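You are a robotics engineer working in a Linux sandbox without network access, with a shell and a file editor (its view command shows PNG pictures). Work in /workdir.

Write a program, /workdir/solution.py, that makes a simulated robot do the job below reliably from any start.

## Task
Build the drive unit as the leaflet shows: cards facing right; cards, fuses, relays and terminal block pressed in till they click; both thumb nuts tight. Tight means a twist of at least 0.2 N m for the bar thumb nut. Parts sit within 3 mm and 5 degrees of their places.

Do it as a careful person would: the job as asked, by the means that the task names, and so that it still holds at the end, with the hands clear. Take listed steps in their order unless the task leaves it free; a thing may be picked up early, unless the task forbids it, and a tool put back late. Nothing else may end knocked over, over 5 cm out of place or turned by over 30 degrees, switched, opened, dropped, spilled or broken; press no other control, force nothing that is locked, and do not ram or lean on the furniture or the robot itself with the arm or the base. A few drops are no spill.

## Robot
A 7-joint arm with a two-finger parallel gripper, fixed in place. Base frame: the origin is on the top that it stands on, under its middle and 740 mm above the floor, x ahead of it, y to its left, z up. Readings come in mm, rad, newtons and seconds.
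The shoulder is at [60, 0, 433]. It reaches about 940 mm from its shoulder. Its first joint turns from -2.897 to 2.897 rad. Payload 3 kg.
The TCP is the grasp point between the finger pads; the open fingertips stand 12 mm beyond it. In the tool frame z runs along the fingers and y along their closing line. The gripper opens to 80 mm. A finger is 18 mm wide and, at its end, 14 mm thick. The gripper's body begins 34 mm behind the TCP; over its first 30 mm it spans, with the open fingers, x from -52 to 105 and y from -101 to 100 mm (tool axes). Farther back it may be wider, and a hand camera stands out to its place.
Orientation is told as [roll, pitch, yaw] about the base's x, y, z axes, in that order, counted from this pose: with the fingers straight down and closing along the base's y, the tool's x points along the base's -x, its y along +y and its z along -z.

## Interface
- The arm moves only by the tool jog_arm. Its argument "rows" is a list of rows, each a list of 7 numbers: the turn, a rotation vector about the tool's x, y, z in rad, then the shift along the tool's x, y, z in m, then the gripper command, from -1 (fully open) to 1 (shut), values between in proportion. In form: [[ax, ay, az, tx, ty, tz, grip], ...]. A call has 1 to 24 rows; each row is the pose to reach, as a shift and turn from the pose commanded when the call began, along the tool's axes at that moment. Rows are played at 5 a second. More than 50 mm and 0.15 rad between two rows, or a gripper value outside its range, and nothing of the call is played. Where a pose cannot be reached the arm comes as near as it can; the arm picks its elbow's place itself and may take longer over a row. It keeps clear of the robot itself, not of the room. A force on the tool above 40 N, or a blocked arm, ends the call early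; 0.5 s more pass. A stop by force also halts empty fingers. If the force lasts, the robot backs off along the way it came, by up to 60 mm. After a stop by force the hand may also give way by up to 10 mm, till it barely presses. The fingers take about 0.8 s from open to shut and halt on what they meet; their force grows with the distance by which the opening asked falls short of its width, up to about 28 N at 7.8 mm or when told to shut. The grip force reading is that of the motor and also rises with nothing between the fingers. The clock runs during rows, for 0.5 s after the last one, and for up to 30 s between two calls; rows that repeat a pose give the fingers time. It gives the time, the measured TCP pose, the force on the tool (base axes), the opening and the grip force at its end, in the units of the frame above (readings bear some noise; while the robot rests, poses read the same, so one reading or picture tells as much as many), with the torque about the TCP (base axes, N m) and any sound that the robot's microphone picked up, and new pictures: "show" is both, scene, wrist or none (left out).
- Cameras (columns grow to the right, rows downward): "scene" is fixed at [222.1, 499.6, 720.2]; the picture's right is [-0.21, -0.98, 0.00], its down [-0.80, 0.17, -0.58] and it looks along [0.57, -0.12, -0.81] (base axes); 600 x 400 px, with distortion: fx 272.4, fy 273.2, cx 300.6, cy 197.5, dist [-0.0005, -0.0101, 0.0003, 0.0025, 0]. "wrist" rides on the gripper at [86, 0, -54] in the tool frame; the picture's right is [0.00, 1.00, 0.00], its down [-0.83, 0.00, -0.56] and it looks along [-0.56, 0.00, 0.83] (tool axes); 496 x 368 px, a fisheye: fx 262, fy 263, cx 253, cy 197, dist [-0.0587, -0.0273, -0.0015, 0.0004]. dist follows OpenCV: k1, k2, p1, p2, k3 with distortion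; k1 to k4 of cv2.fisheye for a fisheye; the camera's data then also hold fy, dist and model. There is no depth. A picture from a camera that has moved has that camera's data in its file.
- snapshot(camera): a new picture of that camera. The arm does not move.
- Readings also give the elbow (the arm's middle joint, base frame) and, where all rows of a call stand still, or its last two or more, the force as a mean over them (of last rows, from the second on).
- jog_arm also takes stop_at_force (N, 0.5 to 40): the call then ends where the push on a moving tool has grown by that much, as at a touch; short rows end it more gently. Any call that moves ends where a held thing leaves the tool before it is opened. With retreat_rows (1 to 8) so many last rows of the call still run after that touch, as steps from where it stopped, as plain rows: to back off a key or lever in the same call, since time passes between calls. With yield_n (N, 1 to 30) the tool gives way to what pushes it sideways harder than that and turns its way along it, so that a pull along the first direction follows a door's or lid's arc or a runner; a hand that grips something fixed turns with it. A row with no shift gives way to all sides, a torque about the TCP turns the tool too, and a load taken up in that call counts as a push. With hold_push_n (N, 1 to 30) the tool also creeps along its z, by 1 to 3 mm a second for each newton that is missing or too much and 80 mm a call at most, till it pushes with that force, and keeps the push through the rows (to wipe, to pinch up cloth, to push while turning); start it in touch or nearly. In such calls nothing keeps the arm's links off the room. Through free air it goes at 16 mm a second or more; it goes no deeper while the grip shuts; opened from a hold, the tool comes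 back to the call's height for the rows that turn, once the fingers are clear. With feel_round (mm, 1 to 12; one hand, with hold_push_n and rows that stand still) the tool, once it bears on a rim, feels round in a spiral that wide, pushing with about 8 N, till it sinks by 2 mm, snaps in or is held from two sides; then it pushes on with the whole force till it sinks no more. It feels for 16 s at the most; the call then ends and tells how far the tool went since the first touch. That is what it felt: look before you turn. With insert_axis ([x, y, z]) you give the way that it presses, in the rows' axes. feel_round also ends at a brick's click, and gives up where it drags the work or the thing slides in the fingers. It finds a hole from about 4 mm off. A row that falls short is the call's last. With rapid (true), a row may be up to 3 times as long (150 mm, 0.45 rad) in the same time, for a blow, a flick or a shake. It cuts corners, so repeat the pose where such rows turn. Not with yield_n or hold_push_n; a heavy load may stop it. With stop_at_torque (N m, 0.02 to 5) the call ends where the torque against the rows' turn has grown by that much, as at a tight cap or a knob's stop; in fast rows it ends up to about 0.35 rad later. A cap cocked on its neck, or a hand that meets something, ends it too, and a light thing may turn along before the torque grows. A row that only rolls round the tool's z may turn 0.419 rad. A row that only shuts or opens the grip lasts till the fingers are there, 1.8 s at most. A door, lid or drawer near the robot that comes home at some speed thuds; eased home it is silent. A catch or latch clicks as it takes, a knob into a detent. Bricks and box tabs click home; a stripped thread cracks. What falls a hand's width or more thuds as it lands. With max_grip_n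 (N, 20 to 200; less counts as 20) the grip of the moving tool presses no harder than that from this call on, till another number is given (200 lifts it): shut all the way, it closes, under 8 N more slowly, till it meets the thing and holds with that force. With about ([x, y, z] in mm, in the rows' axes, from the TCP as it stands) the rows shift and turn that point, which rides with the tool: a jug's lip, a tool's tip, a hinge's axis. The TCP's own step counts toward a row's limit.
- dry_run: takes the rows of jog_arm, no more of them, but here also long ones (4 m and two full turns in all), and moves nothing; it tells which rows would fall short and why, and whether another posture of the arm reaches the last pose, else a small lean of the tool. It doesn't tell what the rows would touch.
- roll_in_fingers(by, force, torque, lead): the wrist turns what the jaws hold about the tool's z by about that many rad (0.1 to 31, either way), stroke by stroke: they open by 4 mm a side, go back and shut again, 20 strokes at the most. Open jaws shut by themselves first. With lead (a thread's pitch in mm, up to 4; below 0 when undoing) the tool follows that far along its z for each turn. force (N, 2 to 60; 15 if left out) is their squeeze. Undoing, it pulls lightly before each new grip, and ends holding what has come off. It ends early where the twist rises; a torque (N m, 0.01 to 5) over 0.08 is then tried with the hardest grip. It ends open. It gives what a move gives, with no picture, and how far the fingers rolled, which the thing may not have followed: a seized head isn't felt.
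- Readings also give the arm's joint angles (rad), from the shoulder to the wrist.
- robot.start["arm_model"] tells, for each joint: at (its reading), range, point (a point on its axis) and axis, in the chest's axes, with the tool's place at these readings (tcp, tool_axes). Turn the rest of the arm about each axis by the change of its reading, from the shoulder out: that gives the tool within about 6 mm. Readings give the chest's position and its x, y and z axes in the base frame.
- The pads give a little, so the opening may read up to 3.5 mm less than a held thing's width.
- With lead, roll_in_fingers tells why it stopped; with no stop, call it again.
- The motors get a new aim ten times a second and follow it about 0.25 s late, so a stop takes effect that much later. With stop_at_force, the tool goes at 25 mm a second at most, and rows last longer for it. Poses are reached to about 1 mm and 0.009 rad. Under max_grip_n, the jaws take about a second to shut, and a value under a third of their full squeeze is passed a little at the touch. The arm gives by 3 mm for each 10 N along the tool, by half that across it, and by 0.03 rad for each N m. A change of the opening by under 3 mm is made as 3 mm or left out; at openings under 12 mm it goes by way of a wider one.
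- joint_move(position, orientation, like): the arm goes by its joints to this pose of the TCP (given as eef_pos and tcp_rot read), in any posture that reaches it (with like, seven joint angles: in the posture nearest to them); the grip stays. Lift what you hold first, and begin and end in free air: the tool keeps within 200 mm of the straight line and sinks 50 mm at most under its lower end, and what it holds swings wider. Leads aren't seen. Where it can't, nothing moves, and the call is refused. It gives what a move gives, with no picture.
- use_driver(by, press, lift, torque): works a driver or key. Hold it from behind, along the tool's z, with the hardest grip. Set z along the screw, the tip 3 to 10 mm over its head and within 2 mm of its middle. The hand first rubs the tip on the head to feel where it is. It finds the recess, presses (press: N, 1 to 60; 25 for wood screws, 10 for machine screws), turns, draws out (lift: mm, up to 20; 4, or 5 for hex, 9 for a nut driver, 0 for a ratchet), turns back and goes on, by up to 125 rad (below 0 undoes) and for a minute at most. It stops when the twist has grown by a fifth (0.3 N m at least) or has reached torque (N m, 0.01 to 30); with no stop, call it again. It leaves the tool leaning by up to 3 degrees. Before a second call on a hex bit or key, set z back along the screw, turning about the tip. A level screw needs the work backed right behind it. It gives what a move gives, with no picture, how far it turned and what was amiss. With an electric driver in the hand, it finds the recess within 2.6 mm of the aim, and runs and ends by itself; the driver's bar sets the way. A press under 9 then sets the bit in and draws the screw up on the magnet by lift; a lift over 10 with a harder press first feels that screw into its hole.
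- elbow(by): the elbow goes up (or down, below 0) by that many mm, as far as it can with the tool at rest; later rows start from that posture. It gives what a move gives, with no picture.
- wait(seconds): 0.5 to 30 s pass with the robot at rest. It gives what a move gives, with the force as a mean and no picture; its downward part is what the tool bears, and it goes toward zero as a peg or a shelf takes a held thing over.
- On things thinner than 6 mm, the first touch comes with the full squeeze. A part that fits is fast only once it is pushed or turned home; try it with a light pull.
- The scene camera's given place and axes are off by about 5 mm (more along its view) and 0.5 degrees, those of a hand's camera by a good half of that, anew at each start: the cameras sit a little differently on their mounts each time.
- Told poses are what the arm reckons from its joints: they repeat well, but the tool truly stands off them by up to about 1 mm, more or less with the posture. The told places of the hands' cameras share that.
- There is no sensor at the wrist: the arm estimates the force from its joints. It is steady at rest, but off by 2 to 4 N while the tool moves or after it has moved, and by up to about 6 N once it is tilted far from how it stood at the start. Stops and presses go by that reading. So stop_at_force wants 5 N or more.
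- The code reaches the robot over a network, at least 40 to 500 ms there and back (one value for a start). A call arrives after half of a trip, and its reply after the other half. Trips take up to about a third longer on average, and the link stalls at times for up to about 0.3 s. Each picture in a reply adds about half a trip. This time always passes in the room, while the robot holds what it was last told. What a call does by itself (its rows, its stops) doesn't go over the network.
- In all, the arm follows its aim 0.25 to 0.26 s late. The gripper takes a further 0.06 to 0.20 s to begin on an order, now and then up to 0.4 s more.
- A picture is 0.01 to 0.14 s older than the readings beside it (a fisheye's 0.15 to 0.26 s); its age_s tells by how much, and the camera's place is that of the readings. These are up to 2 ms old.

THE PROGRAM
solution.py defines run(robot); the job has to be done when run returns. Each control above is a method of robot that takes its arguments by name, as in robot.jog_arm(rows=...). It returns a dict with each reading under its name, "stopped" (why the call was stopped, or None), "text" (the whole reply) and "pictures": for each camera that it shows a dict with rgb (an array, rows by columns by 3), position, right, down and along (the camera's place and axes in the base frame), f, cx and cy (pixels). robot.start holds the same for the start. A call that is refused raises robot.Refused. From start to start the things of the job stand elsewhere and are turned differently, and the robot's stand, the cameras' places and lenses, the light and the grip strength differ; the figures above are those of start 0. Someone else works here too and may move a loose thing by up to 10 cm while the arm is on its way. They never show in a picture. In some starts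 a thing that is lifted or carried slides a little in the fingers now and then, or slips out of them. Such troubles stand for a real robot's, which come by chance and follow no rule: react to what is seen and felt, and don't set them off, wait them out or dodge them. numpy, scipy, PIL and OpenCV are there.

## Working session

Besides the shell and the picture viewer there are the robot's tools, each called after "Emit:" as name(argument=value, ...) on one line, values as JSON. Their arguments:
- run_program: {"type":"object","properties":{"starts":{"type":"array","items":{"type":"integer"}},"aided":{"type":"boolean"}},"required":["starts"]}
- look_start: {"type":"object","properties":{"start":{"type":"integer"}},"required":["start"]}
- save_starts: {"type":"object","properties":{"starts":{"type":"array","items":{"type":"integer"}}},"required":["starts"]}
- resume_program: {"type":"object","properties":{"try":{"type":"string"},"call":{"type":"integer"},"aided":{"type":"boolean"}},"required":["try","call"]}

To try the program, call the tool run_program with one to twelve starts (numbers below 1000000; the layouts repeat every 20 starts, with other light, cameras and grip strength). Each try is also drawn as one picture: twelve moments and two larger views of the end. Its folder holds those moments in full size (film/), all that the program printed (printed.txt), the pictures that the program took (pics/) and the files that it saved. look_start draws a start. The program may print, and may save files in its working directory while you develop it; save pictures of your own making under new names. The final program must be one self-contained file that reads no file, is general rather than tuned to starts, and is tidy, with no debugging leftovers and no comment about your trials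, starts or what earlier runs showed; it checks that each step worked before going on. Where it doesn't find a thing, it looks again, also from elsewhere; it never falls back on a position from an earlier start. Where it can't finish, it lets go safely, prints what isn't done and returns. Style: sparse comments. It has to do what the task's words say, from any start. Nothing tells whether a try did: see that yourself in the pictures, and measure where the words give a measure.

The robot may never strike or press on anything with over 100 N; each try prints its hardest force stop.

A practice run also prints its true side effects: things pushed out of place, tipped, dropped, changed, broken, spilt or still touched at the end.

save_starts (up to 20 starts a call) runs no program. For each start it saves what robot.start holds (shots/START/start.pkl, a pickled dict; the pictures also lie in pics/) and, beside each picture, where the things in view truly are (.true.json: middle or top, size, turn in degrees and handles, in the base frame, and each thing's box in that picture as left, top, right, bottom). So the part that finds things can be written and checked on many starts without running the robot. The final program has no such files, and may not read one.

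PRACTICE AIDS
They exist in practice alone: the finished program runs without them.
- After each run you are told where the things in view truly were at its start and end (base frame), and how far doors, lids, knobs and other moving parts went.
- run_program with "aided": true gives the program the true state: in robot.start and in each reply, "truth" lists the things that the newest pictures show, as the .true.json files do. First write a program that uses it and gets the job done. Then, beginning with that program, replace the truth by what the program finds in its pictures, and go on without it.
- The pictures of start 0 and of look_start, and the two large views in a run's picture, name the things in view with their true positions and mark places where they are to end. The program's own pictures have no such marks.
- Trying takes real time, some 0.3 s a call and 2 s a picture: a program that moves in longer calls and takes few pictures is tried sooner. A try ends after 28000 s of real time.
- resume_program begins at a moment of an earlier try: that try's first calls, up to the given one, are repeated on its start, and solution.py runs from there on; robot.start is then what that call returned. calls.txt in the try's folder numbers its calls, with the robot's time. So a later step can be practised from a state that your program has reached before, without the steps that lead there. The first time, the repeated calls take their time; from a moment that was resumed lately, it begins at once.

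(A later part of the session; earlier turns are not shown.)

Emit:
run_program(starts=[0,2,5,12], aided=true)

```text
start 0: the program ran to its end; ended at 933 s after 528 calls; force stops 0; side effects: none; picture: runs/016_start0/film.png
truly, at the start (base frame, mm): smoothing capacitor middle [571.0, 434.0, 32.0], turned 45.0 degrees; cooling fan middle [624.0, 487.0, 33.0], turned 45.0 degrees; card clamp bar middle [576.0, 139.0, 20.0], turned 45.0 degrees; cartridge fuse middle [705.0, 292.0, 21.0], turned 45.0 degrees; cartridge fuse middle [751.0, 338.0, 21.0], turned 45.0 degrees; brake relay middle [659.0, 331.0, 26.0], turned 45.0 degrees; brake relay middle [701.0, 373.0, 26.0], turned 45.0 degrees; terminal block middle [627.0, 391.0, 20.0], turned 45.0 degrees; processor card middle [225.0, 45.0, 44.0], turned 45.0 degrees; axis driver card middle [264.0, 84.0, 44.0], turned 45.0 degrees; axis driver card middle [301.0, 121.0, 44.0], turned 45.0 degrees; axis driver card middle [308.0, -34.0, 44.0], turned 45.0 degrees; axis driver card middle [345.0, 3.0, 44.0], turned 45.0 degrees; axis driver card middle [382.0, 40.0, 44.0], turned 45.0 degrees; bar thumb nut middle [744.0, 416.0, 16.0], turned 45.0 degrees; bar thumb nut middle [698.0, 462.0, 16.0], turned 45.0 degrees
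truly, at the end (base frame, mm): smoothing capacitor middle [524.0, 319.0, 43.0], turned 45.0 degrees; cooling fan middle [558.0, 338.0, 44.0], turned 44.0 degrees; card clamp bar middle [447.0, 212.0, 96.0], turned 44.0 degrees; cartridge fuse middle [451.0, 113.0, 28.0], turned 44.0 degrees; cartridge fuse middle [494.0, 155.0, 28.0], turned 44.0 degrees; brake relay middle [534.0, 194.0, 37.0], turned 45.0 degrees; brake relay middle [566.0, 225.0, 37.0], turned 45.0 degrees; terminal block middle [604.0, 263.0, 31.0], turned 44.0 degrees; processor card middle [399.0, 165.0, 55.0], turned 45.0 degrees; axis driver card middle [420.0, 186.0, 55.0], turned 45.0 degrees; axis driver card middle [459.0, 224.0, 55.0], turned 44.0 degrees; axis driver card middle [440.0, 205.0, 55.0], turned 45.0 degrees; axis driver card middle [478.0, 243.0, 55.0], turned 44.0 degrees; axis driver card middle [498.0, 262.0, 55.0], turned 44.0 degrees; bar thumb nut middle [379.0, 146.0, 108.0], turned 20.0 degrees; bar thumb nut middle [698.0, 462.0, 16.0], turned 45.0 degrees
85, 0.353, -0.246, 2.735, 0.949, 0.105, 1.925], 'elbow': [191.9, 130.0, 702.1], 'chest position': [0.2, 0.0, 433.0], 'chest axes': [[1.0, 0.0, 0.0], [0.0, 1.0, 0.0], [0.0, 0.0, 1.0]], 'fingers rolled': 15.708, 'strokes': 7} [{'name': 'bar thumb nut', 'centre': [381.0, 145.0, 108.0], 'size': [26.0, 26.0, 16.0], 'yaw': 23.0, 'tilt': 0, 'foot_top_z': [100.0, 116.0]}, {'name': 'bar thumb nut', 'centre': [698.0, 462.0, 16.0], 'size': [26.0, 26.0, 16.0], 'yaw': 45.0, 'tilt': 0, 'foot_top_z': [8.0, 24.0]}]
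524 927s insert.screw roll seat [  -1.     1.5    1.5   -9.   -16.9 1176.6] F [ 0.8 -0.7  0.3] w 39.4 T [ 0.    0.22 -0.04] fingers rolled: 12.566|strokes: 7
time: 926.9
eef_pos: [379.1, 145.6, 120.0]
tcp_rot: [0.0, 0.011, -2.224]
ft_force: [1.1, 0.1, 0.3]
mean force: [1.17, 0.17, 0.3]
ft_torque: [0.0, 0.22, -0.04]
grip_width: 39.4
finger_force: 0.0
joint angles: [0.892, 0.346, -0.246, 2.738, 0.981, 0.103, 1.906]
elbow: [190.1, 129.2, 703.1]
chest position: [0.2, 0.0, 433.0]
chest axes: [[1.0, 0.0, 0.0], [0.0, 1.0, 0.0], [0.0, 0.0, 1.0]]
fingers rolled: 12.566
strokes: 7 {'stopped': None, 'time': 926.9, 'eef_pos': [379.1, 145.6, 120.0], 'tcp_rot': [0.0, 0.011, -2.224], 'ft_force': [1.1, 0.1, 0.3], 'mean force': [1.17, 0.17, 0.3], 'ft_torque': [0.0, 0.22, -0.04], 'grip_width': 39.4, 'finger_force': 0.0, 'joint angles': [0.892, 0.346, -0.246, 2.738, 0.981, 0.103, 1.906], 'elbow': [190.1, 129.2, 703.1], 'chest position': [0.2, 0.0, 433.0], 'chest axes': [[1.0, 0.0, 0.0], [0.0, 1.0, 0.0], [0.0, 0.0, 1.0]], 'fingers rolled': 12.566, 'strokes': 7} [{'name': 'bar thumb nut', 'centre': [379.0, 146.0, 108.0], 'size': [26.0, 26.0, 16.0], 'yaw': 20.0, 'tilt': 0, 'foot_top_z': [100.0, 116.0]}, {'name': 'bar thumb nut', 'centre': [698.0, 462.0, 16.0], 'size': [26.0, 26.0, 16.0], 'yaw': 45.0, 'tilt': 0, 'foot_top_z': [8.0, 24.0]}]
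525 928s insert.let_go 1 seat [  -1.     1.5    1.4   -9.   -16.9 1176.6] F [ 0.8 -0.8  0.2] w 32.5 
526 930s insert.let_go 3 tcp [-133.8   20.1  145.4] F [ 1.3 -0.5  0.4] w 32.5 
527 930s look.look 1 tcp [-133.9   19.7  145.3] F [ 1.3 -0.7  0.2] w 32.5 
   fit thumb nut [ -1.4   2.2  -0.6  -0.9 -46.1  -0. ] 0.1s
   like thumb nut [ 1.16 74.46]
528 933s withdraw.go 24 tcp [-118.1   13.5  150.7] F [ 2.  -0.5 -0.3] w 32.5 q [ 2.   0.9 -1.2  2.7  1.5  0.9  2.1] out of reach, approached as far as the arm can: row 5 (row 5: joint 7 at its end (1 is at the shoulder); short by 4.0 mm and 0.087 rad)
Stopped: a pose was out of reach.
END real 1026s cpu 51s

start 2: the program ran to its end; ended at 1166 s after 709 calls; force stops 0; side effects: none; picture: runs/016_start2/film.png
truly, at the start (base frame, mm): smoothing capacitor middle [535.0, 469.0, 32.0], turned 45.0 degrees; cooling fan middle [588.0, 522.0, 33.0], turned 45.0 degrees; card clamp bar middle [540.0, 174.0, 20.0], turned 45.0 degrees; cartridge fuse middle [670.0, 327.0, 21.0], turned 45.0 degrees; cartridge fuse middle [716.0, 373.0, 21.0], turned 45.0 degrees; brake relay middle [624.0, 366.0, 26.0], turned 45.0 degrees; brake relay middle [666.0, 409.0, 26.0], turned 45.0 degrees; terminal block middle [592.0, 426.0, 20.0], turned 45.0 degrees; processor card middle [189.0, 81.0, 44.0], turned 45.0 degrees; axis driver card middle [229.0, 120.0, 44.0], turned 45.0 degrees; axis driver card middle [265.0, 156.0, 44.0], turned 45.0 degrees; axis driver card middle [273.0, 2.0, 44.0], turned 45.0 degrees; axis driver card middle [310.0, 38.0, 44.0], turned 45.0 degrees; axis driver card middle [347.0, 75.0, 44.0], turned 45.0 degrees; bar thumb nut middle [709.0, 451.0, 16.0], turned 45.0 degrees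; bar thumb nut middle [663.0, 497.0, 16.0], turned 45.0 degrees
truly, at the end (base frame, mm): smoothing capacitor middle [489.0, 355.0, 43.0], turned 44.0 degrees; cooling fan middle [523.0, 374.0, 44.0], turned 45.0 degrees; card clamp bar middle [414.0, 248.0, 96.0], turned 45.0 degrees; cartridge fuse middle [418.0, 148.0, 28.0], turned 45.0 degrees; cartridge fuse middle [460.0, 190.0, 28.0], turned 45.0 degrees; brake relay middle [500.0, 230.0, 37.0], turned 45.0 degrees; brake relay middle [531.0, 261.0, 37.0], turned 45.0 degrees; terminal block middle [570.0, 299.0, 31.0], turned 45.0 degrees; processor card middle [365.0, 200.0, 55.0], turned 45.0 degrees; axis driver card middle [386.0, 221.0, 55.0], turned 45.0 degrees; axis driver card middle [425.0, 259.0, 56.0], turned 45.0 degrees; axis driver card middle [406.0, 240.0, 55.0], turned 45.0 degrees; axis driver card middle [444.0, 278.0, 56.0], turned 45.0 degrees; axis driver card middle [463.0, 298.0, 55.0], turned 45.0 degrees; bar thumb nut middle [345.0, 180.0, 108.0], turned 12.0 degrees; bar thumb nut middle [578.0, 412.0, 16.0], turned 45.0 degrees

   grasp (array([-0.,  0.,  0.]), array([-0. ,  0. , 18.5]), 26)
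   grasp None
692 dry every row is in reach 0.4s
   grasp (array([120.,   0.,   0.]), array([ 0. , -0. , 18.5]), 26)
   grasp None
693 dry every row is in reach 0.6s
   grasp (array([-0.,  0.,  0.]), array([-0. ,  0. , 18.5]), 26)
   grasp None
694 dry every row is in reach 0.6s
   grasp (array([60.,  0.,  0.]), array([-0. , -0. , 18.5]), 26)
   grasp None
695 dry would fall short: row 13, 14, 15, 16, 17, 18, 19, 20, 21, 22, 23, 24 (row 13: joint 7 at its end (1 is at the shoulder); short by 5.0 mm and 0.471 rad; another posture of the arm reaches the last pose 2.5s
696 dry every row is in reach 0.2s
   grasp (array([60.,  0.,  0.]), array([-0. , -0. , 18.5]), 26)
   grasp None
697 dry would fall short: row 13, 14, 15, 16, 17, 18, 19, 20, 21, 22, 23, 24 (row 13: joint 7 at its end (1 is at the shoulder); short by 4.0 mm and 0.419 rad; another posture of the arm reaches the last pose 1.7s
698 dry every row is in reach 0.2s
   grasp (array([150.,   0.,   0.]), array([ 0. , -0. , 18.5]), 26)
   grasp None
699 dry would fall short: row 13, 14, 15, 16, 17, 18, 19, 20, 21, 22, 23, 24 (row 13: joint 7 at its end (1 is at the shoulder); short by 4.0 mm and 0.384 rad; another posture of the arm reaches the last pose 1.9s
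700 dry every row is in reach 0.2s
   grasp (array([30.,  0.,  0.]), array([-0. , -0. , 18.5]), 26)
   grasp None
701 dry every row is in reach 0.4s
   grasp (array([-0.,  0.,  0.]), array([-0. ,  0. , 18.5]), 26)
   grasp None
702 dry every row is in reach 0.5s
   grasp (array([60.,  0.,  0.]), array([-0. , -0. , 18.5]), 26)
   grasp None
703 dry every row is in reach 0.4s
   grasp (array([-0.,  0.,  0.]), array([-0. ,  0. , 18.5]), 26)
   grasp None
704 dry every row is in reach 0.6s
   grasp (array([-0.,  0.,  0.]), array([-0. ,  0. , 18.5]), 26)
   grasp None
705 dry every row is in reach 0.4s
   grasp (array([-0.,  0.,  0.]), array([-0. ,  0. , 18.5]), 26)
   grasp None
706 dry every row is in reach 0.4s
   grasp (array([30.,  0.,  0.]), array([-0. , -0. , 18.5]), 26)
   grasp None
   grasp None
   grasp None
   grasp None
   grasp None
   grasp None
thumb nut: no grasp was found
707 1163s install.recover 1 tcp [134.9  21.1 320.1] F [-1.8 -1.   1.3] w 36.3 
708 1164s install.recover 1 tcp [134.9  21.1 320.1] F [-1.9 -1.1  1.4] w 42.2 
709 1166s install.recover 4 tcp [134.7  20.8 350.4] F [-0.7  0.   1.1] w 42.2 
Stopped: the thumb nut could not be fitted.
END real 1307s cpu 88s

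start 5: the program ran to its end; ended at 968 s after 528 calls; force stops 0; side effects: none; picture: runs/016_start5/film.png
truly, at the start (base frame, mm): smoothing capacitor middle [710.0, -97.0, 32.0], turned 0.0 degrees; cooling fan middle [785.0, -97.0, 33.0], turned 0.0 degrees; card clamp bar middle [505.0, -309.0, 20.0], turned 0.0 degrees; cartridge fuse middle [705.0, -292.0, 21.0], turned 0.0 degrees; cartridge fuse middle [770.0, -292.0, 21.0], turned 0.0 degrees; brake relay middle [700.0, -232.0, 26.0], turned 0.0 degrees; brake relay middle [760.0, -232.0, 26.0], turned 0.0 degrees; terminal block middle [720.0, -167.0, 20.0], turned 0.0 degrees; processor card middle [191.0, -127.0, 44.0], turned 0.0 degrees; axis driver card middle [246.0, -127.0, 44.0], turned 0.0 degrees; axis driver card middle [298.0, -127.0, 44.0], turned 0.0 degrees; axis driver card middle [194.0, -242.0, 44.0], turned 0.0 degrees; axis driver card middle [246.0, -242.0, 44.0], turned 0.0 degrees; axis driver card middle [298.0, -242.0, 44.0], turned 0.0 degrees; bar thumb nut middle [820.0, -232.0, 16.0], turned 0.0 degrees; bar thumb nut middle [820.0, -167.0, 16.0], turned 0.0 degrees
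truly, at the end (base frame, mm): smoothing capacitor middle [597.0, -145.0, 43.0], turned 0.0 degrees; cooling fan middle [635.0, -155.0, 44.0], turned -1.0 degrees; card clamp bar middle [467.0, -167.0, 96.0], turned 0.0 degrees; cartridge fuse middle [400.0, -241.0, 28.0], turned 0.0 degrees; cartridge fuse middle [460.0, -241.0, 29.0], turned 0.0 degrees; brake relay middle [516.0, -241.0, 37.0], turned 0.0 degrees; brake relay middle [560.0, -241.0, 37.0], turned 0.0 degrees; terminal block middle [614.0, -241.0, 31.0], turned 0.0 degrees; processor card middle [400.0, -167.0, 55.0], turned 0.0 degrees; axis driver card middle [430.0, -167.0, 55.0], turned 0.0 degrees; axis driver card middle [484.0, -167.0, 55.0], turned 0.0 degrees; axis driver card middle [457.0, -167.0, 55.0], turned 0.0 degrees; axis driver card middle [511.0, -167.0, 55.0], turned 0.0 degrees; axis driver card middle [538.0, -167.0, 56.0], turned 0.0 degrees; bar thumb nut middle [372.0, -167.0, 108.0], turned -28.0 degrees; bar thumb nut middle [820.0, -167.0, 16.0], turned 0.0 degrees
86, 2.773, 0.668, 0.023, 0.25], 'elbow': [235.0, -49.8, 704.0], 'chest position': [0.0, -0.1, 433.0], 'chest axes': [[1.0, 0.0, 0.0], [0.0, 1.0, 0.0], [0.0, 0.0, 1.0]], 'fingers rolled': 4.328, 'strokes': 5} [{'name': 'bar thumb nut', 'centre': [372.0, -167.0, 108.0], 'size': [26.0, 26.0, 16.0], 'yaw': -26.0, 'tilt': 0, 'foot_top_z': [100.0, 116.0]}, {'name': 'bar thumb nut', 'centre': [820.0, -167.0, 16.0], 'size': [26.0, 26.0, 16.0], 'yaw': 0.0, 'tilt': 0, 'foot_top_z': [8.0, 24.0]}]
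524 962s insert.screw roll seat [  -1.8   -1.9   -0.2  -11.7   15.3 3124.5] F [ 1.3 -0.3 -0.4] w 39.4 T [ 0.17  0.02 -0.1 ] fingers rolled: 14.486|strokes: 8
time: 961.5
eef_pos: [371.3, -167.1, 119.3]
tcp_rot: [0.012, 0.002, 3.127]
ft_force: [1.3, -0.3, -0.4]
mean force: [0.75, -0.04, -0.61]
ft_torque: [0.17, 0.02, -0.1]
grip_width: 39.4
finger_force: 0.1
joint angles: [0.197, 0.391, -0.436, 2.707, 1.119, 0.166, 1.834]
elbow: [253.0, 3.1, 697.1]
chest position: [0.0, -0.1, 433.0]
chest axes: [[1.0, 0.0, 0.0], [0.0, 1.0, 0.0], [0.0, 0.0, 1.0]]
fingers rolled: 14.486
strokes: 8 {'stopped': None, 'time': 961.5, 'eef_pos': [371.3, -167.1, 119.3], 'tcp_rot': [0.012, 0.002, 3.127], 'ft_force': [1.3, -0.3, -0.4], 'mean force': [0.75, -0.04, -0.61], 'ft_torque': [0.17, 0.02, -0.1], 'grip_width': 39.4, 'finger_force': 0.1, 'joint angles': [0.197, 0.391, -0.436, 2.707, 1.119, 0.166, 1.834], 'elbow': [253.0, 3.1, 697.1], 'chest position': [0.0, -0.1, 433.0], 'chest axes': [[1.0, 0.0, 0.0], [0.0, 1.0, 0.0], [0.0, 0.0, 1.0]], 'fingers rolled': 14.486, 'strokes': 8} [{'name': 'bar thumb nut', 'centre': [372.0, -167.0, 108.0], 'size': [26.0, 26.0, 16.0], 'yaw': -28.0, 'tilt': 0, 'foot_top_z': [100.0, 116.0]}, {'name': 'bar thumb nut', 'centre': [820.0, -167.0, 16.0], 'size': [26.0, 26.0, 16.0], 'yaw': 0.0, 'tilt': 0, 'foot_top_z': [8.0, 24.0]}]
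525 963s insert.let_go 1 seat [  -1.8   -1.9   -0.2  -11.7   15.3 3124.5] F [ 1.2 -0.1 -0.3] w 32.4 
526 964s insert.let_go 3 tcp [-134.4   17.1  143.5] F [ 0.6 -1.1 -0.4] w 32.4 
527 965s look.look 1 tcp [-134.4   16.9  143.4] F [ 0.2 -1.3 -0.5] w 32.4 
   fit thumb nut [ -1.    0.8  -0.6  18.  -51.7   0. ] 0.1s
   like thumb nut [ 1.17 71.77]
528 968s withdraw.go 24 tcp [-119.3   11.8  149.2] F [ 0.7 -0.  -0.4] w 32.4 q [ 1.1  1.  -1.3  2.7  1.5  0.9  2.1] out of reach, approached as far as the arm can: row 5 (row 5: joint 7 at its end (1 is at the shoulder); short by 5.0 mm and 0.105 rad)
Stopped: a pose was out of reach.
END real 1033s cpu 51s

start 12: the program ran to its end; ended at 190 s after 161 calls; force stops 0; side effects: drive fuse1 is still touched; picture: runs/016_start12/film.png
truly, at the start (base frame, mm): smoothing capacitor middle [606.0, 398.0, 32.0], turned 45.0 degrees; cooling fan middle [659.0, 451.0, 33.0], turned 45.0 degrees; card clamp bar middle [611.0, 103.0, 20.0], turned 45.0 degrees; cartridge fuse middle [740.0, 257.0, 21.0], turned 45.0 degrees; cartridge fuse middle [786.0, 303.0, 21.0], turned 45.0 degrees; brake relay middle [694.0, 296.0, 26.0], turned 45.0 degrees; brake relay middle [737.0, 338.0, 26.0], turned 45.0 degrees; terminal block middle [663.0, 356.0, 20.0], turned 45.0 degrees; processor card middle [260.0, 10.0, 44.0], turned 45.0 degrees; axis driver card middle [299.0, 49.0, 44.0], turned 45.0 degrees; axis driver card middle [336.0, 86.0, 44.0], turned 45.0 degrees; axis driver card middle [344.0, -69.0, 44.0], turned 45.0 degrees; axis driver card middle [381.0, -32.0, 44.0], turned 45.0 degrees; axis driver card middle [417.0, 4.0, 44.0], turned 45.0 degrees; bar thumb nut middle [779.0, 380.0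, 16.0], turned 45.0 degrees; bar thumb nut middle [733.0, 426.0, 16.0], turned 45.0 degrees
truly, at the end (base frame, mm): smoothing capacitor middle [606.0, 398.0, 32.0], turned 45.0 degrees; cooling fan middle [659.0, 451.0, 33.0], turned 45.0 degrees; card clamp bar middle [611.0, 103.0, 20.0], turned 45.0 degrees; cartridge fuse middle [490.0, 78.0, 28.0], turned 45.0 degrees; cartridge fuse middle [532.0, 119.0, 60.0], turned 44.0 degrees; brake relay middle [695.0, 296.0, 26.0], turned 45.0 degrees; brake relay middle [737.0, 338.0, 26.0], turned 45.0 degrees; terminal block middle [663.0, 356.0, 20.0], turned 45.0 degrees; processor card middle [261.0, 10.0, 44.0], turned 45.0 degrees; axis driver card middle [300.0, 49.0, 44.0], turned 45.0 degrees; axis driver card middle [336.0, 86.0, 44.0], turned 45.0 degrees; axis driver card middle [344.0, -69.0, 44.0], turned 45.0 degrees; axis driver card middle [381.0, -32.0, 44.0], turned 45.0 degrees; axis driver card middle [418.0, 4.0, 44.0], turned 45.0 degrees; bar thumb nut middle [779.0, 380.0, 16.0], turned 45.0 degrees; bar thumb nut middle [734.0, 426.0, 16.0], turned 45.0 degrees
35. ] w 9.0 
137 166s insert.lower 1 seat [ 0.1  0.1 -1.8 -3.1 -7.7  5.7] F [1.8 0.1 9.6] w 9.0 
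fuse: it did not go home
138 167s install.recover 1 seat [ 0.1  0.1 -1.8 -3.1 -7.7  4.7] F [2.  0.6 9.7] w 9.0 
139 169s install.recover 4 seat [-0.1 -0.3 24.8 -3.  -5.7 -3.3] F [-0.1 -1.5 -0.6] w 9.0 
140 170s align.go 3 seat [-0.2  0.4 33.4 -0.9 -0.8  4.2] F [-1.9 -0.9  1.7] w 9.0 q [-0.3  0.7  0.5  2.4  0.3 -0.  -1. ] 
141 171s insert.align 2 seat [-0.4 -0.3 17.4 -0.9 -0.8  4.2] F [ 0.7 -1.4 -0.3] w 9.0 
142 172s look.look 1 seat [-0.3 -0.4 17.3 -0.9 -0.8  4.2] F [ 0.7 -1.4 -0.3] w 9.0 
   fit chassis [ 0.   0.1 -0.2 -2.   0.6 -0.3] fuse [-0.1 -0.3  0.5 -0.  -3.  -0.6] 1.3s
143 174s insert.align 1 seat [-0.2  0.1  8.1  4.3  0.9 -8.5] F [-0.5 -0.6  1.4] w 9.0 
144 175s look.look 1 seat [-0.1 -0.   7.9  4.3  0.9 -8.5] F [-0.5 -0.8  1.7] w 9.0 
   fit chassis [-0.  -0.   0.2  1.7 -0.2  0.2] fuse [ 0.4  0.1 -1.5  0.   2.5  3.8] 0.9s
145 176s insert.align 1 seat [0.3 0.5 7.5 2.7 7.7 4.6] F [-0.9 -0.8  0.7] w 9.0 
146 177s insert.align 1 seat [ 0.1 -0.1  8.5 -2.5 -1.2  4.3] F [ 0.1 -1.1 -0.3] w 9.0 
147 178s insert.lower 1 seat [ 0.3 -0.1  5.8 -0.6 -1.2  4.8] F [ 0.2 -0.5  1.8] w 9.0 
148 179s insert.lower 1 seat [ 0.3  0.1  3.7 -0.6 -1.2 -3.2] F [ 0.4 -0.2  1.2] w 9.0 
149 180s insert.lower 1 seat [ 0.3  0.3  2.2 -0.6 -1.2 -3.2] F [-1.5  0.1  2.4] w 9.0 
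150 180s insert.lower 1 seat [ 0.4  0.2  1.  -0.5  0.8 -3.2] F [-1.8 -0.1  5. ] w 9.0 
151 181s insert.lower 1 seat [ 0.4  0.2 -0.4 -1.5  0.8 -3.4] F [0.2 0.5 5.5] w 9.0 
152 182s insert.lower 1 seat [ 0.3  0.4 -1.6 -0.7 -3.2  3.8] F [0.1 2.5 8.9] w 9.0 
153 183s insert.lower 1 seat [ 0.2  0.3 -1.8  1.3 -3.3  9.4] F [-1.7  3.3 12.5] w 9.0 
154 183s insert.lower 1 seat [ 0.1  0.3 -2.   1.3 -3.3  9.4] F [-2.2  3.4 15.2] w 9.0 
155 184s insert.lower 1 seat [ 0.   0.3 -2.   1.3 -1.3  9.4] F [-2.4  4.  18.4] w 9.0 
156 185s insert.lower 1 seat [ 0.   0.3 -2.   1.3 -1.3 11.4] F [-3.7  5.3 24. ] w 9.0 
157 186s insert.lower 1 seat [ 0.   0.3 -2.   1.3 -1.3 11.4] F [-4.1  5.8 26.3] w 9.0 
158 186s insert.lower 1 seat [ 0.1  0.3 -2.1  1.3 -1.3 11.4] F [-5.6  7.1 32.4] w 8.7 
159 187s insert.lower 1 seat [ 0.1  0.4 -2.  -0.6 -0.2  8.8] F [-1.   0.   7.4] w 9.0 
fuse: it did not go home
160 188s install.recover 1 seat [ 0.1  0.4 -2.  -0.6 -0.2  8.8] F [-1.1  0.1  7.3] w 9.0 
161 190s install.recover 4 seat [-0.7 -0.3 26.8  1.5  3.7  4.4] F [ 0.1 -0.5 -0.2] w 9.0 
Stopped: the fuse could not be fitted.
END real 241s cpu 20s
```

```bash
cd /workdir/runs; for s in 0 2 5 12; do echo S$s; grep -E "^=== |^[a-z][a-z ]+: (it|the|a|no)|DOUBT|snap" 016_start$s/printed.txt | grep -v "^fingers\|^time" | sed -E 's/insert.lower 1 seat//' | cut -c1-130; done
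```

```text
S0
=== part 0 fuse call 11 real 27s cpu 7s
34 60s  [ 0.  -0.6 -0.9  3.6  2.2 -0.6] F [-5.5 -0.9 10.5] w 8.8 heard: snap
=== part 1 fuse call 42 real 72s cpu 10s
64 100s  [ 0.2 -0.2 -0.3  0.3 -4.3  3.1] F [ 0.9 -0.8  9.1] w 8.8 heard: snap
=== part 2 relay call 70 real 113s cpu 12s
93 136s  [-0.3  0.2  1.2  0.6  6.3 -1.3] F [-2.9  1.2 10.1] w 21.1 heard: snap
=== part 3 relay call 99 real 156s cpu 15s
123 178s  [0.1 0.3 0.3 5.7 1.4 2.1] F [-3.8  0.  11.5] w 21.1 heard: snap
=== part 4 terminal block call 128 real 197s cpu 18s
152 214s  [-0.2 -0.1  0.5  1.8  0.4 -1.6] F [-6.5  1.2 14.1] w 13.3 heard: snap
DOUBT
=== part 5 capacitor call 157 real 230s cpu 20s
=== part 6 fan call 186 real 266s cpu 22s
=== part 7 processor card call 217 real 308s cpu 24s
246 330s  [0.3 0.2 1.6 2.3 0.2 1.3] F [-1.1  3.4 11.5] w 39.1 heard: snap
=== part 8 axis card call 252 real 358s cpu 26s
283 375s  [ 0.3 -0.7  0.6 -1.5  0.4  0.7] F [ 0.4 -4.  11. ] w 39.1 heard: snap
=== part 9 axis card call 289 real 408s cpu 30s
axis card: a pose was out of reach
axis card: a pose was out of reach
323 423s  [ 0.3  0.1  1.1 -0.2 -0.7  3.5] F [-1.3  1.8  9.5] w 39.1 heard: snap
=== part 10 axis card call 331 real 457s cpu 32s
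359 466s  [ 0.   0.1  0.3  2.9  3.7 -3.1] F [-3.2  3.  13.4] w 39.1 heard: snap
DOUBT
=== part 11 axis card call 365 real 499s cpu 34s
396 508s  [ 0.7  0.   1.1  3.2 -3.1  0.7] F [-1.1  1.8 11.2] w 39.1 heard: snap
=== part 12 axis card call 402 real 547s cpu 37s
434 553s  [ 0.6  0.2  0.1  0.1 -2.5  0.7] F [-0.7 -0.4 12.2] w 39.3 heard: snap
=== part 13 clamp bar call 439 real 596s cpu 40s
=== part 14 thumb nut call 470 real 632s cpu 42s
S2
=== part 0 fuse call 11 real 28s cpu 7s
33 62s  [ 0.4 -0.3 -0.3  4.  -2.6 -1. ] F [-0.3  1.3  9.8] w 8.8 heard: snap
=== part 1 fuse call 40 real 73s cpu 10s
60 102s  [ 0.4 -0.2 -0.8  3.  -1.9 -0.5] F [-0.4  0.4 12.1] w 8.8 heard: snap
=== part 2 relay call 66 real 115s cpu 12s
87 141s  [ 0.3  0.2  1.4 -1.5 -1.8 -3.7] F [-4.7  2.3 10.8] w 21.4 heard: snap
=== part 3 relay call 94 real 159s cpu 15s
116 183s  [ 0.2  0.3  1.2  1.3  4.3 -1.1] F [-4.2  2.9 11.2] w 21.4 heard: snap
=== part 4 terminal block call 122 real 202s cpu 17s
148 226s  [ 0.3 -0.2  0.3 -4.   5.4  2.6] F [-9.7  0.1 21.5] w 13.4 heard: snap
=== part 5 capacitor call 153 real 239s cpu 19s
=== part 6 fan call 183 real 282s cpu 22s
=== part 7 processor card call 215 real 329s cpu 24s
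251 362s  [-0.2 -0.3  3.2 -1.7  2.4 -3.6] F [-4.  -3.3 12.1] w 39.3 heard: snap
=== part 8 axis card call 257 real 390s cpu 26s
290 412s  [ 0.6  0.4  0.1 -0.2 -2.5 -2.4] F [-3.6  4.3 12.7] w 39.4 heard: snap
=== part 9 axis card call 296 real 440s cpu 29s
331 464s  [-0.5  0.5  2.  -0.1  2.   2.7] F [-5.4  1.3 15.1] w 39.3 heard: snap
DOUBT
=== part 10 axis card call 336 real 491s cpu 32s
370 514s  [ 0.1 -0.2  1.2 -1.5 -0.9  0. ] F [-6.7 -0.8 13.5] w 39.4 heard: snap
DOUBT
=== part 11 axis card call 375 real 540s cpu 35s
413 565s  [ 0.2 -0.1  0.7 -1.3 -0.9 -2.6] F [-5.  -1.2 14.3] w 39.3 heard: snap
=== part 12 axis card call 419 real 603s cpu 38s
450 612s  [ 0.4  0.1  0.1 -1.   0.5 -0.1] F [-7.9  0.5 16.5] w 39.4 heard: snap
=== part 13 clamp bar call 455 real 655s cpu 41s
=== part 14 thumb nut call 488 real 695s cpu 44s
thumb nut: no grasp was found
stopped: the twist at the wrist rose to the torque asked for {'stopped': 'the twist at the wrist rose to the torque asked for', 't
=== part 15 thumb nut call 552 real 1116s cpu 49s
thumb nut: no grasp was found
thumb nut: it has moved
thumb nut: no grasp was found
thumb nut: no grasp was found
thumb nut: no grasp was found
S5
=== part 0 fuse call 11 real 27s cpu 8s
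31 60s  [-0.4 -0.6 -0.6 -0.2 -2.2 -0.1] F [-3.   0.4 10.3] w 8.6 heard: snap
=== part 1 fuse call 38 real 71s cpu 10s
61 104s  [ 0.9 -0.6 -0.3  0.7 -7.3  0.6] F [ 1.  -2.9  7.6] w 8.6 heard: snap
=== part 2 relay call 67 real 118s cpu 13s
91 145s  [ 0.2 -0.2  0.8 -0.2  1.4 -0.6] F [-4.3  1.7 12.1] w 21.1 heard: snap
=== part 3 relay call 96 real 164s cpu 15s
118 186s  [ 0.2 -0.1  7.7 -4.7 -1.7  3.5] F [-2.5  0.4  9.8] w 20.7 heard: snap
=== part 4 terminal block call 127 real 210s cpu 18s
154 233s  [-0.  -0.4  0.9  0.5  5.7 -3. ] F [-9.6  3.3 18.5] w 13.0 heard: snap
=== part 5 capacitor call 159 real 247s cpu 20s
=== part 6 fan call 194 real 292s cpu 23s
=== part 7 processor card call 227 real 335s cpu 25s
255 366s  [0.5 0.2 0.6 4.4 0.3 0.3] F [-0.1  4.5  9.7] w 39.1 heard: snap
=== part 8 axis card call 262 real 387s cpu 27s
292 415s  [ 0.4  0.1 -0.9 -1.1  0.6 -1. ] F [-2.2 -0.7 10.6] w 39.1 heard: snap
DOUBT
=== part 9 axis card call 298 real 436s cpu 29s
327 463s  [ 0.7  0.1  0.8 -3.9 -2.   0.1] F [ 0.7  1.  10.4] w 39.1 heard: snap
=== part 10 axis card call 334 real 481s cpu 32s
362 508s  [ 0.2 -0.1  0.4 -1.3 -0.4 -1.4] F [-4.2 -0.  13.9] w 39.1 heard: snap
DOUBT
=== part 11 axis card call 367 real 524s cpu 34s
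398 556s  [ 0.4  0.1 -0.5 -1.5 -1.9  2.8] F [-1.4  2.7 13.2] w 39.1 heard: snap
=== part 12 axis card call 403 real 575s cpu 38s
437 606s  [ 0.3 -0.2  0.2  0.7  1.6  3.8] F [-2.8  4.  13.8] w 39.1 heard: snap
=== part 13 clamp bar call 442 real 629s cpu 41s
=== part 14 thumb nut call 472 real 667s cpu 44s
stopped: the twist at the wrist rose to the torque asked for {'stopped': 'the twist at the wrist rose to the torque asked for', 't
S12
=== part 0 fuse call 11 real 28s cpu 8s
33 59s  [ 0.1 -0.6  0.  -1.2 -1.6  1. ] F [-3.4 -2.9 10.8] w 8.7 heard: snap
=== part 1 fuse call 39 real 67s cpu 10s
fuse: it did not go home
fuse: it did not go home
fuse: it did not go home
fuse: it did not go home
fuse: it did not go home
```

```bash
cd /workdir/runs; for s in 0 2 5; do echo S$s; grep -E "^[0-9]+ [0-9]+s|^   (fit|like)" 016_start$s/printed.txt | grep -B14 -A4 "screw" | cut -c1-330 | head -22; done
```

```text
S0
509 651s align.go 18 seat [-0.2 -0.9 39.8  0.2  1.2 -2.1] F [ 2.  -2.4 -0.4] w 25.3 q [-0.4  0.2  0.6  2.8 -0.6  0.2 -2. ] 
510 652s insert.align 2 seat [ 0.3 -0.2 22.7  0.2  1.2  4.9] F [ 1.8 -0.3 -0.6] w 25.3 
511 653s look.look 1 seat [ 0.2 -0.2 22.8  0.2  1.2  6.9] F [ 1.8 -0.2 -0.6] w 25.3 
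   fit chassis [ 1.   2.3 -1.6  3.8 -6.  -7.4] thumb nut [-0.   0.4 -0.4 -8.3 -8.4  0. ] 1.1s
512 655s insert.align 1 seat [ 0.1  0.9 13.9 -0.1 -3.7 -1.7] F [ 2.5 -0.9  1.7] w 25.3 
513 656s look.look 1 seat [-0.   0.5 14.  -0.1 -3.7 -1.7] F [ 2.8 -1.1  1.6] w 25.3 
   fit chassis [-0.3  0.1  0.  -0.6  0.7 -0.2] thumb nut [-0.2  0.2 -0.2 -5.5 -6.8 -0. ] 0.6s
514 657s insert.lower 1 seat [-0.2  0.3 11.7  3.3 -2.8 -1.6] F [ 3.1 -0.1  1.2] w 25.3 
515 658s insert.lower 1 seat [-0.2  0.2  9.9 -0.7  4.2 -0.5] F [ 3.  -0.4 -0.1] w 25.3 
516 659s insert.lower 1 seat [-0.2  0.7  9.1 -0.7  4.2 -0.5] F [0.3 0.7 5.9] w 25.3 
517 660s insert.lower 1 seat [-0.8  0.3  5.6  2.9  3.9 -1.5] F [-0.1  2.9 -1.2] w 25.3 
518 660s insert.lower 1 seat [-0.7  0.3  5.6  1.6  2.1  0.4] F [-0.6  3.4  6.1] w 25.3 
519 661s insert.lower 1 seat [-0.7  0.3  5.5  1.6  2.1 -0.6] F [-4.9  2.5 14.7] w 25.3 
520 662s insert.lower 1 seat [-0.7  0.3  5.5  1.6  2.1 -0.6] F [-3.   1.9  4.1] w 25.3 
521 726s insert.screw roll seat [  -0.9   -1.9    3.    -2.1  -15.4 1203.6] F [ 1.3 -0.8 -1. ] w 39.9 T [ 0.01  0.14 -0.01] fingers rolled: 20.769|strokes: 7
522 788s insert.screw roll seat [   0.4   -1.     0.5  -10.2  -19.8 1194.6] F [ 0.4 -0.8 -0.8] w 38.9 T [0.18 0.08 0.03] fingers rolled: 15.708|strokes: 6
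523 863s insert.screw roll seat [  -0.    -0.4    0.2   -5.7  -10.2 1182.6] F [ 1.6  0.6 -0.4] w 39.1 T [-0.13  0.07 -0.06] fingers rolled: 15.708|strokes: 7
524 927s insert.screw roll seat [  -1.     1.5    1.5   -9.   -16.9 1176.6] F [ 0.8 -0.7  0.3] w 39.4 T [ 0.    0.22 -0.04] fingers rolled: 12.566|strokes: 7
525 928s insert.let_go 1 seat [  -1.     1.5    1.4   -9.   -16.9 1176.6] F [ 0.8 -0.8  0.2] w 32.5 
526 930s insert.let_go 3 tcp [-133.8   20.1  145.4] F [ 1.3 -0.5  0.4] w 32.5 
527 930s look.look 1 tcp [-133.9   19.7  145.3] F [ 1.3 -0.7  0.2] w 32.5 
   fit thumb nut [ -1.4   2.2  -0.6  -0.9 -46.1  -0. ] 0.1s
S2
533 726s align.go 18 seat [-0.6  2.  39.1 -4.2  0.4 -0.7] F [-1.2  1.2  1.4] w 25.0 q [ 0.2  0.1  0.3  2.9 -0.3  0.1 -1. ] 
534 727s insert.align 2 seat [-0.2 -0.7 22.9  4.4  1.2 -0.7] F [-0.9 -0.1  2.2] w 25.0 
535 728s look.look 1 seat [ 0.1 -0.6 23.1  3.5  1.7 -0.7] F [-0.9 -0.3  2.1] w 25.0 
   fit chassis [-0.9  1.3 -0.6  8.7 -2.5  3.9] thumb nut [-0.   0.8 -0.4 -7.  -1.9 -0. ] 0.9s
536 730s insert.align 1 seat [-0.2  0.3 13.4 -1.5 -5.1 -6.6] F [-0.1 -0.4  0.9] w 25.0 
537 731s look.look 1 seat [ 0.   0.3 13.6 -0.6 -5.6 -4.6] F [-0.  -0.4  1.4] w 25.0 
   fit chassis [-0.2  0.1  0.  -0.  -0.  -0.1] thumb nut [-0.3  0.6  0.4 -5.7 -0.4  0. ] 0.5s
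538 732s insert.lower 1 seat [ 0.1  0.1 12.8 -1.  -3.1 -4.5] F [-0.5 -0.5  0.8] w 25.0 
539 733s insert.lower 1 seat [ 0.3 -0.1 11.1 -1.3  0.5  0.6] F [-0.5 -0.6  0.9] w 25.0 
540 734s insert.lower 1 seat [-0.1 -0.2  8.7 -1.3  0.5  0.6] F [-1.3 -0.7  1.3] w 25.0 
541 735s insert.lower 1 seat [-0.4  0.2  6.1 -1.3  0.5  0.6] F [-4.5  0.7  5.2] w 25.1 
542 736s insert.lower 1 seat [-0.3  0.2  6.1 -3.   1.5  0.6] F [-4.9 -1.3  5.2] w 25.0 
543 737s insert.lower 1 seat [-0.3  0.2  6.  -3.   1.5  0.6] F [-7.5 -0.9 13.5] w 25.0 
544 738s insert.lower 1 seat [-0.3  0.2  6.1 -3.   1.5  0.6] F [-4.2 -1.1  1.5] w 25.0 
545 802s insert.screw roll seat [  -0.4   -0.1    3.3   -2.1   -4.1 2433.7] F [-0.6  0.8  1.5] w 39.8 T [ 0.05 -0.04  0.09] fingers rolled: 19.548|strokes: 7
546 863s insert.screw roll seat [  -0.2   -0.3    0.3  -13.2    5.2 2422.7] F [-0.6  0.6  1. ] w 38.7 T [0.04 0.   0.04] fingers rolled: 15.708|strokes: 6
547 933s insert.screw roll seat [    0.8     1.1     0.2    -0.4   -20.3 -1346.4] F [-0.6  0.3  0.8] w 38.7 T [ 0.12 -0.01 -0.04] fingers rolled: 10.036|strokes: 8|stopped: the twist at the wrist rose to the torque asked for
548 1006s insert.screw roll seat [   -0.5     0.5    -0.7     2.2    -6.1 -2956.4] F [-1.4  0.   1.6] w 38.7 T [ 0.24 -0.08 -0.09] fingers rolled: 11.03|strokes: 10
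549 1007s insert.let_go 1 seat [   -0.5     0.5    -0.7     2.2    -6.1 -2956.4] F [-1.4  0.   1.6] w 31.7 
550 1008s insert.let_go 3 tcp [-134.3   19.2  143.2] F [-1.4  0.4  1. ] w 31.7 
551 1009s look.look 1 tcp [-134.2   19.3  143. ] F [-1.4  0.6  1. ] w 31.7 
   fit thumb nut [ -1.6   0.3  -1.   19.3 -28.3  -0. ] 0.1s
S5
509 709s align.go 18 seat [-0.  -0.3 38.8  1.2  2.7 -1.1] F [ 1.7 -1.2 -1.1] w 25.0 q [-0.4  0.2 -0.1  2.8  0.1  0.1 -0.5] 
510 710s insert.align 2 seat [ 0.  -0.4 23.1 -3.8 -2.3  0.8] F [ 1.9 -1.7  1.6] w 25.0 
511 712s look.look 1 seat [ 0.1 -0.6 23.3 -3.8 -2.3  0.8] F [ 1.7 -1.6  1.8] w 25.0 
   fit chassis [ 0.7 -0.1  0.4  1.  -0.3  1.9] thumb nut [ 1.1  1.3 -0.6 -4.5  6.5  0. ] 0.8s
512 713s insert.align 1 seat [-0.3  0.7 14.6  2.8  4.4 -3. ] F [ 2.1 -2.4 -0.8] w 25.0 
513 714s look.look 1 seat [-0.2  0.6 14.3  2.8  4.4 -1. ] F [ 2.1 -2.  -0.9] w 25.0 
   fit chassis [-0.1 -0.2  0.3  0.1 -1.  -0.5] thumb nut [ 1.   0.9 -0.6 -2.2  8.   0. ] 0.5s
514 716s insert.lower 1 seat [-0.   0.  12.1  0.   2.  -0.5] F [ 0.9 -2.4 -1.3] w 25.0 
515 716s insert.lower 1 seat [ 0.1  0.1 10.  -2.   2.  -0.5] F [ 1.  -0.9 -0.2] w 25.0 
516 717s insert.lower 1 seat [ 0.9  0.1  8.7 -2.  -0.  -0.5] F [ 2.9 -0.8  1.9] w 25.0 
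517 718s insert.lower 1 seat [ 1.2  0.   8.4  0.  -2.   0.5] F [3.6 1.  4.3] w 25.0 
518 719s insert.lower 1 seat [ 1.3  0.4  5.2  0.  -0.   0.5] F [ 5.3 -1.1  3.2] w 25.0 
519 720s insert.lower 1 seat [ 1.3  0.4  5.2  0.  -2.   2.5] F [5.3 2.1 9.4] w 25.0 
520 721s insert.lower 1 seat [ 1.3  0.4  5.2  2.  -2.   2.5] F [7.3 1.  2.4] w 25.0 
521 784s insert.screw roll seat [  -0.6   -1.7    1.9  -30.7    2.6 3140.5] F [ 1.8 -1.7 -0.6] w 39.8 T [ 0.07 -0.06 -0.03] fingers rolled: 18.85|strokes: 7
522 845s insert.screw roll seat [  -0.5   -1.7   -0.1  -25.9   15.3 3135.3] F [ 0.5 -1.6  0.8] w 38.9 T [ 0.29 -0.06  0.12] fingers rolled: 15.708|strokes: 6
523 890s insert.screw roll seat [    0.9    -1.5    -1.8    -8.3    -4.2 -1239.5] F [ 2.  -2.7 -1.7] w 38.5 T [ 0.49  0.04 -0.11] fingers rolled: 4.328|strokes: 5|stopped: the twist at the wrist rose to the torque asked for
524 962s insert.screw roll seat [  -1.8   -1.9   -0.2  -11.7   15.3 3124.5] F [ 1.3 -0.3 -0.4] w 39.4 T [ 0.17  0.02 -0.1 ] fingers rolled: 14.486|strokes: 8
525 963s insert.let_go 1 seat [  -1.8   -1.9   -0.2  -11.7   15.3 3124.5] F [ 1.2 -0.1 -0.3] w 32.4 
526 964s insert.let_go 3 tcp [-134.4   17.1  143.5] F [ 0.6 -1.1 -0.4] w 32.4 
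527 965s look.look 1 tcp [-134.4   16.9  143.4] F [ 0.2 -1.3 -0.5] w 32.4 
   fit thumb nut [ -1.    0.8  -0.6  18.  -51.7   0. ] 0.1s
```

```bash
cd /workdir/runs; for s in 0 2 5; do echo S$s; grep -oE "'tcp_rot'[^]]*\]|'ft_torque'[^]]*\]|'fingers rolled': [0-9.]+, 'strokes': [0-9]+|'stopped': [^,]*|'name': 'bar thumb nut', 'centre': \[3[^]]*\], 'size': [^]]*\], 'yaw': [-0-9.]+" 016_start$s/printed.txt | paste - - - - - | sed "s/'name': 'bar thumb nut', //; s/'size': .26.0, 26.0, 16.0.,//"; done; sed -n '/=== part 1 /,/did not go/p' 016_start12/printed.txt | cut -c1-150; grep -B3 -A3 "axis card: a pose" 016_start0/printed.txt | cut -c1-330; tail -30 016_start0/calls.txt | head -30 | cut -c1-200 | tail -8
```

```text
S0
'stopped': None	'tcp_rot': [-0.005, 0.007, -2.197]	'ft_torque': [0.01, 0.14, -0.01]	'fingers rolled': 20.769, 'strokes': 7	'centre': [382.0, 145.0, 111.0],  'yaw': -51.0
'stopped': None	'tcp_rot': [0.0, 0.014, -2.206]	'ft_torque': [0.18, 0.08, 0.03]	'fingers rolled': 15.708, 'strokes': 6	'centre': [382.0, 145.0, 108.0],  'yaw': 129.0
'stopped': None	'tcp_rot': [0.0, 0.004, -2.218]	'ft_torque': [-0.13, 0.07, -0.06]	'fingers rolled': 15.708, 'strokes': 7	'centre': [381.0, 145.0, 108.0],  'yaw': 23.0
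'stopped': None	'tcp_rot': [0.0, 0.011, -2.224]	'ft_torque': [0.0, 0.22, -0.04]	'fingers rolled': 12.566, 'strokes': 7	'centre': [379.0, 146.0, 108.0],  'yaw': 20.0
S2
'stopped': None	'tcp_rot': [-0.002, 0.002, -2.014]	'ft_torque': [0.05, -0.04, 0.09]	'fingers rolled': 19.548, 'strokes': 7	'centre': [347.0, 180.0, 111.0],  'yaw': -10.0
'stopped': None	'tcp_rot': [0.009, 0.004, -2.025]	'ft_torque': [0.04, 0.0, 0.04]	'fingers rolled': 15.708, 'strokes': 6	'centre': [346.0, 180.0, 108.0],  'yaw': 169.0
'stopped': 'the twist at the wrist rose to the torque asked for'	'tcp_rot': [0.0, -0.019, 0.489]	'ft_torque': [0.12, -0.01, -0.04]	'fingers rolled': 10.036, 'strokes': 8	'centre': [345.0, 180.0, 108.0],  'yaw': 16.0
'stopped': None	'tcp_rot': [0.005, -0.002, -1.121]	'ft_torque': [0.24, -0.08, -0.09]	'fingers rolled': 11.03, 'strokes': 10	'centre': [345.0, 180.0, 108.0],  'yaw': 12.0
S5
'stopped': None	'tcp_rot': [0.004, 0.014, -3.14]	'ft_torque': [0.07, -0.06, -0.03]	'fingers rolled': 18.85, 'strokes': 7	'centre': [372.0, -167.0, 111.0],  'yaw': 15.0
'stopped': None	'tcp_rot': [0.012, 0.011, 3.138]	'ft_torque': [0.29, -0.06, 0.12]	'fingers rolled': 15.708, 'strokes': 6	'centre': [372.0, -167.0, 109.0],  'yaw': -165.0
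'stopped': 'the twist at the wrist rose to the torque asked for'	'tcp_rot': [0.002, -0.019, -1.237]	'ft_torque': [0.49, 0.04, -0.11]	'fingers rolled': 4.328, 'strokes': 5	'centre': [372.0, -167.0, 108.0],  'yaw': -26.0
'stopped': None	'tcp_rot': [0.012, 0.002, 3.127]	'ft_torque': [0.17, 0.02, -0.1]	'fingers rolled': 14.486, 'strokes': 8	'centre': [372.0, -167.0, 108.0],  'yaw': -28.0
=== part 1 fuse call 39 real 67s cpu 10s
40 68s fetch.choose_grasp 1 tcp [  0.4 -20.4 190.1] F [-0.6 -0.7 -0. ] w 19.8 
41 dry every row is in reach 0.1s
   grasp (array([ -0.,   8., -15.]), array([-2.3, -1.2, 13.6]), 10)
42 72s pick.go 15 tcp [ 262.2 -110.1   88.2] F [-2.2 -1.9 -0.3] w 19.8 q [ 0.3  1.2  0.1  1.1  0.2  0.7 -0.6] 
43 73s look.look 1 tcp [ 262.2 -110.1   88.2] F [-2.1 -2.1 -0.1] w 19.8 
   fit fuse [-0.5  0.2 -0.  -0.   0.1 -1.6] 0.1s
   like fuse [ 0.9 53.5]
44 75s fetch.pick 4 tcp [ 262.1 -110.1   50.9] F [-0.7 -1.6 -0. ] w 19.8 
45 76s look.look 1 tcp [ 262.  -109.9   50.4] F [-0.9 -1.8  0.2] w 19.8 
   fit fuse [-0.3  0.5  0.  -0.  -0.1 12.5] 0.1s
   like fuse [ 0.56 45.09]
46 78s fetch.pick 3 tcp [ 262.  -109.8   29.1] F [-0.7 -0.7 -0.1] w 19.8 
47 79s fetch.pick 1 tcp [ 262.  -109.4   29. ] F [-0.3  0.1 -0.5] w 8.7 
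48 80s fetch.pick 3 seat [308.4 -52.2  10.5  -0.6   3.    5.6] F [ 1.3 -0.3  0.9] w 8.7 
49 84s align.go 16 seat [ 0.2 -0.4 33.5 -0.5  5.   5.6] F [-1.1 -1.4  0.5] w 8.7 q [-0.3  0.7  0.4  2.4  0.3 -0.  -1. ] 
50 85s insert.align 2 seat [-0.7 -0.5 17.5  1.1 -2.1 -3.9] F [-0.  -1.7  1. ] w 8.7 
51 86s look.look 1 seat [-0.5 -0.4 17.4  1.2 -2.1 -1.9] F [ 0.1 -1.7  1.1] w 8.7 
   fit chassis [-0.2 -0.4 -0.2  2.2  2.3 -2.1] fuse [-0.  -0.5  0.2 -0.  -4.5  3.2] 0.9s
52 88s insert.align 1 seat [ 0.4  0.4  7.9  2.2 -1.   2.1] F [-0.6 -1.6  0.3] w 8.7 
53 88s look.look 1 seat [ 0.1 -0.1  7.9  2.2 -1.   2.1] F [ 0.1 -0.7  0.2] w 8.7 
   fit chassis [-0.2  0.2  0.1  2.4  0.1  0.2] fuse [-0.  -0.2  0.4 -0.  -2.4 -1.1] 0.4s
54 90s insert.lower 1 seat [ 0.3  0.3  6.  -0.2  1.  -2.4] F [ 1.1 -1.9  1.5] w 8.7 
55 91s insert.lower 1 seat [-0.1 -0.1  5.1  0.8 -0.1 -2.1] F [-2.  -1.8  5.4] w 8.7 
56 91s insert.lower 1 seat [-0.1 -0.   5.   0.6 -4.1 -2.1] F [-3.7 -1.8  9.3] w 8.7 
57 92s insert.lower 1 seat [-0.1 -0.1  4.9  0.5 -6.1 -2.1] F [-4.4 -1.2 12. ] w 8.7 
58 93s insert.lower 1 seat [-0.2 -0.2  4.  -0.4 -6.  -0.4] F [-4.8 -0.1 16.2] w 8.7 
59 94s insert.lower 1 seat [-0.3 -0.1  3.6 -0.4 -6.  -0.4] F [-4.9  0.5 17.3] w 8.7 
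60 95s insert.lower 1 seat [-0.4  0.1  2.2  0.6 -5.1  1.9] F [-5.7  0.8 16.4] w 8.7 
61 95s insert.lower 1 seat [-0.4  0.   0.3 -1.2 -0.   1.4] F [-4.9  0.5 16. ] w 8.7 
62 96s insert.lower 1 seat [-0.3 -0.   0.3 -1.1  1.   2.4] F [-5.7  1.5 20.6] w 8.7 
63 97s insert.lower 1 seat [-0.3 -0.   0.3 -1.1  1.   2.4] F [-6.3  2.2 23.8] w 8.7 
64 98s insert.lower 1 seat [-0.2  0.   0.  -1.1  1.   2.4] F [-7.2  3.3 28.8] w 8.7 
65 98s insert.lower 1 seat [-0.2 -0.1 -0.  -3.1  1.1  1.9] F [-8.   4.2 32. ] w 8.7 
66 99s insert.lower 1 seat [-0.2 -0.1 -0.1 -3.   3.1  1.9] F [-8.   4.7 34.1] w 8.7 
67 100s insert.lower 1 seat [-0.2 -0.  -0.  -1.1  3.   2.4] F [-1.9  1.1  9.8] w 8.7 
fuse: it did not go home
297 396s fetch.pick 1 tcp [-311.6  -56.1   82.8] F [ 1.7 -0.1  1.1] w 39.1 
298 398s fetch.pick 3 seat [-264.5  -73.6    9.3    1.9   42.8   -8.5] F [-1.8 -1.  -1.2] w 39.1 
299 400s align.go 15 seat [-234.7  -66.1   60.7    1.8   34.8   -8.5] F [ 0.6 -1.  -1. ] w 39.1 q [-0.5  0.   0.4  3.  -0.6  0.2 -0.3] out of reach, approached as far as the arm can: row 4 (row 4: joint 4 at its end (1 is at the shoulder); short by 19.0 mm and 0.0 rad)
axis card: a pose was out of reach
300 400s install.recover 1 seat [-234.7  -66.1   60.7    1.8   34.8   -8.5] F [ 0.2 -1.1 -0.9] w 39.1 
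301 401s install.recover 4 seat [-234.8  -66.2   60.7    1.8   34.8   -8.5] F [ 0.4 -1.  -0.8] w 39.1 out of reach, approached as far as the arm can: row 1 (row 1: joint 4 at its end (1 is at the shoulder); short by 7.0 mm and 0.0 rad)
302 402s align.go 13 seat [-231.6  -65.3   62.8    1.8   34.8   -8.5] F [ 0.1 -1.9  0.7] w 39.1 q [-0.5  0.   0.4  3.  -0.6  0.2 -0.3] out of reach, approached as far as the arm can: row 2 (row 2: the arm would meet the robot's body; short by 21.0 mm and 0.0 rad)
axis card: a pose was out of reach
303 403s install.recover 1 seat [-231.6  -65.3   62.7    1.9   34.8   -9.5] F [-0.  -1.7  0.5] w 39.1 
304 404s install.recover 4 seat [-231.6  -65.3   62.7    1.8   34.8   -8.5] F [ 0.1 -1.6  0.6] w 39.1 out of reach, approached as far as the arm can: row 1 (row 1: joint 4 at its end (1 is at the shoulder); short by 7.0 mm and 0.0 rad)
305 407s align.go 12 seat [-0.3 -0.6 70.4 -0.3  3.8 -1.4] F [ 0.3  0.1 -1. ] w 39.1 q [-0.3  0.4  0.7  2.5 -0.6  0.5  0.1] 
521 726.4 s roll_in_fingers
522 787.7 s roll_in_fingers
523 863.3 s roll_in_fingers
524 926.9 s roll_in_fingers
525 927.9 s jog_arm
526 929.5 s jog_arm
527 930.4 s jog_arm
528 933.1 s jog_arm
```

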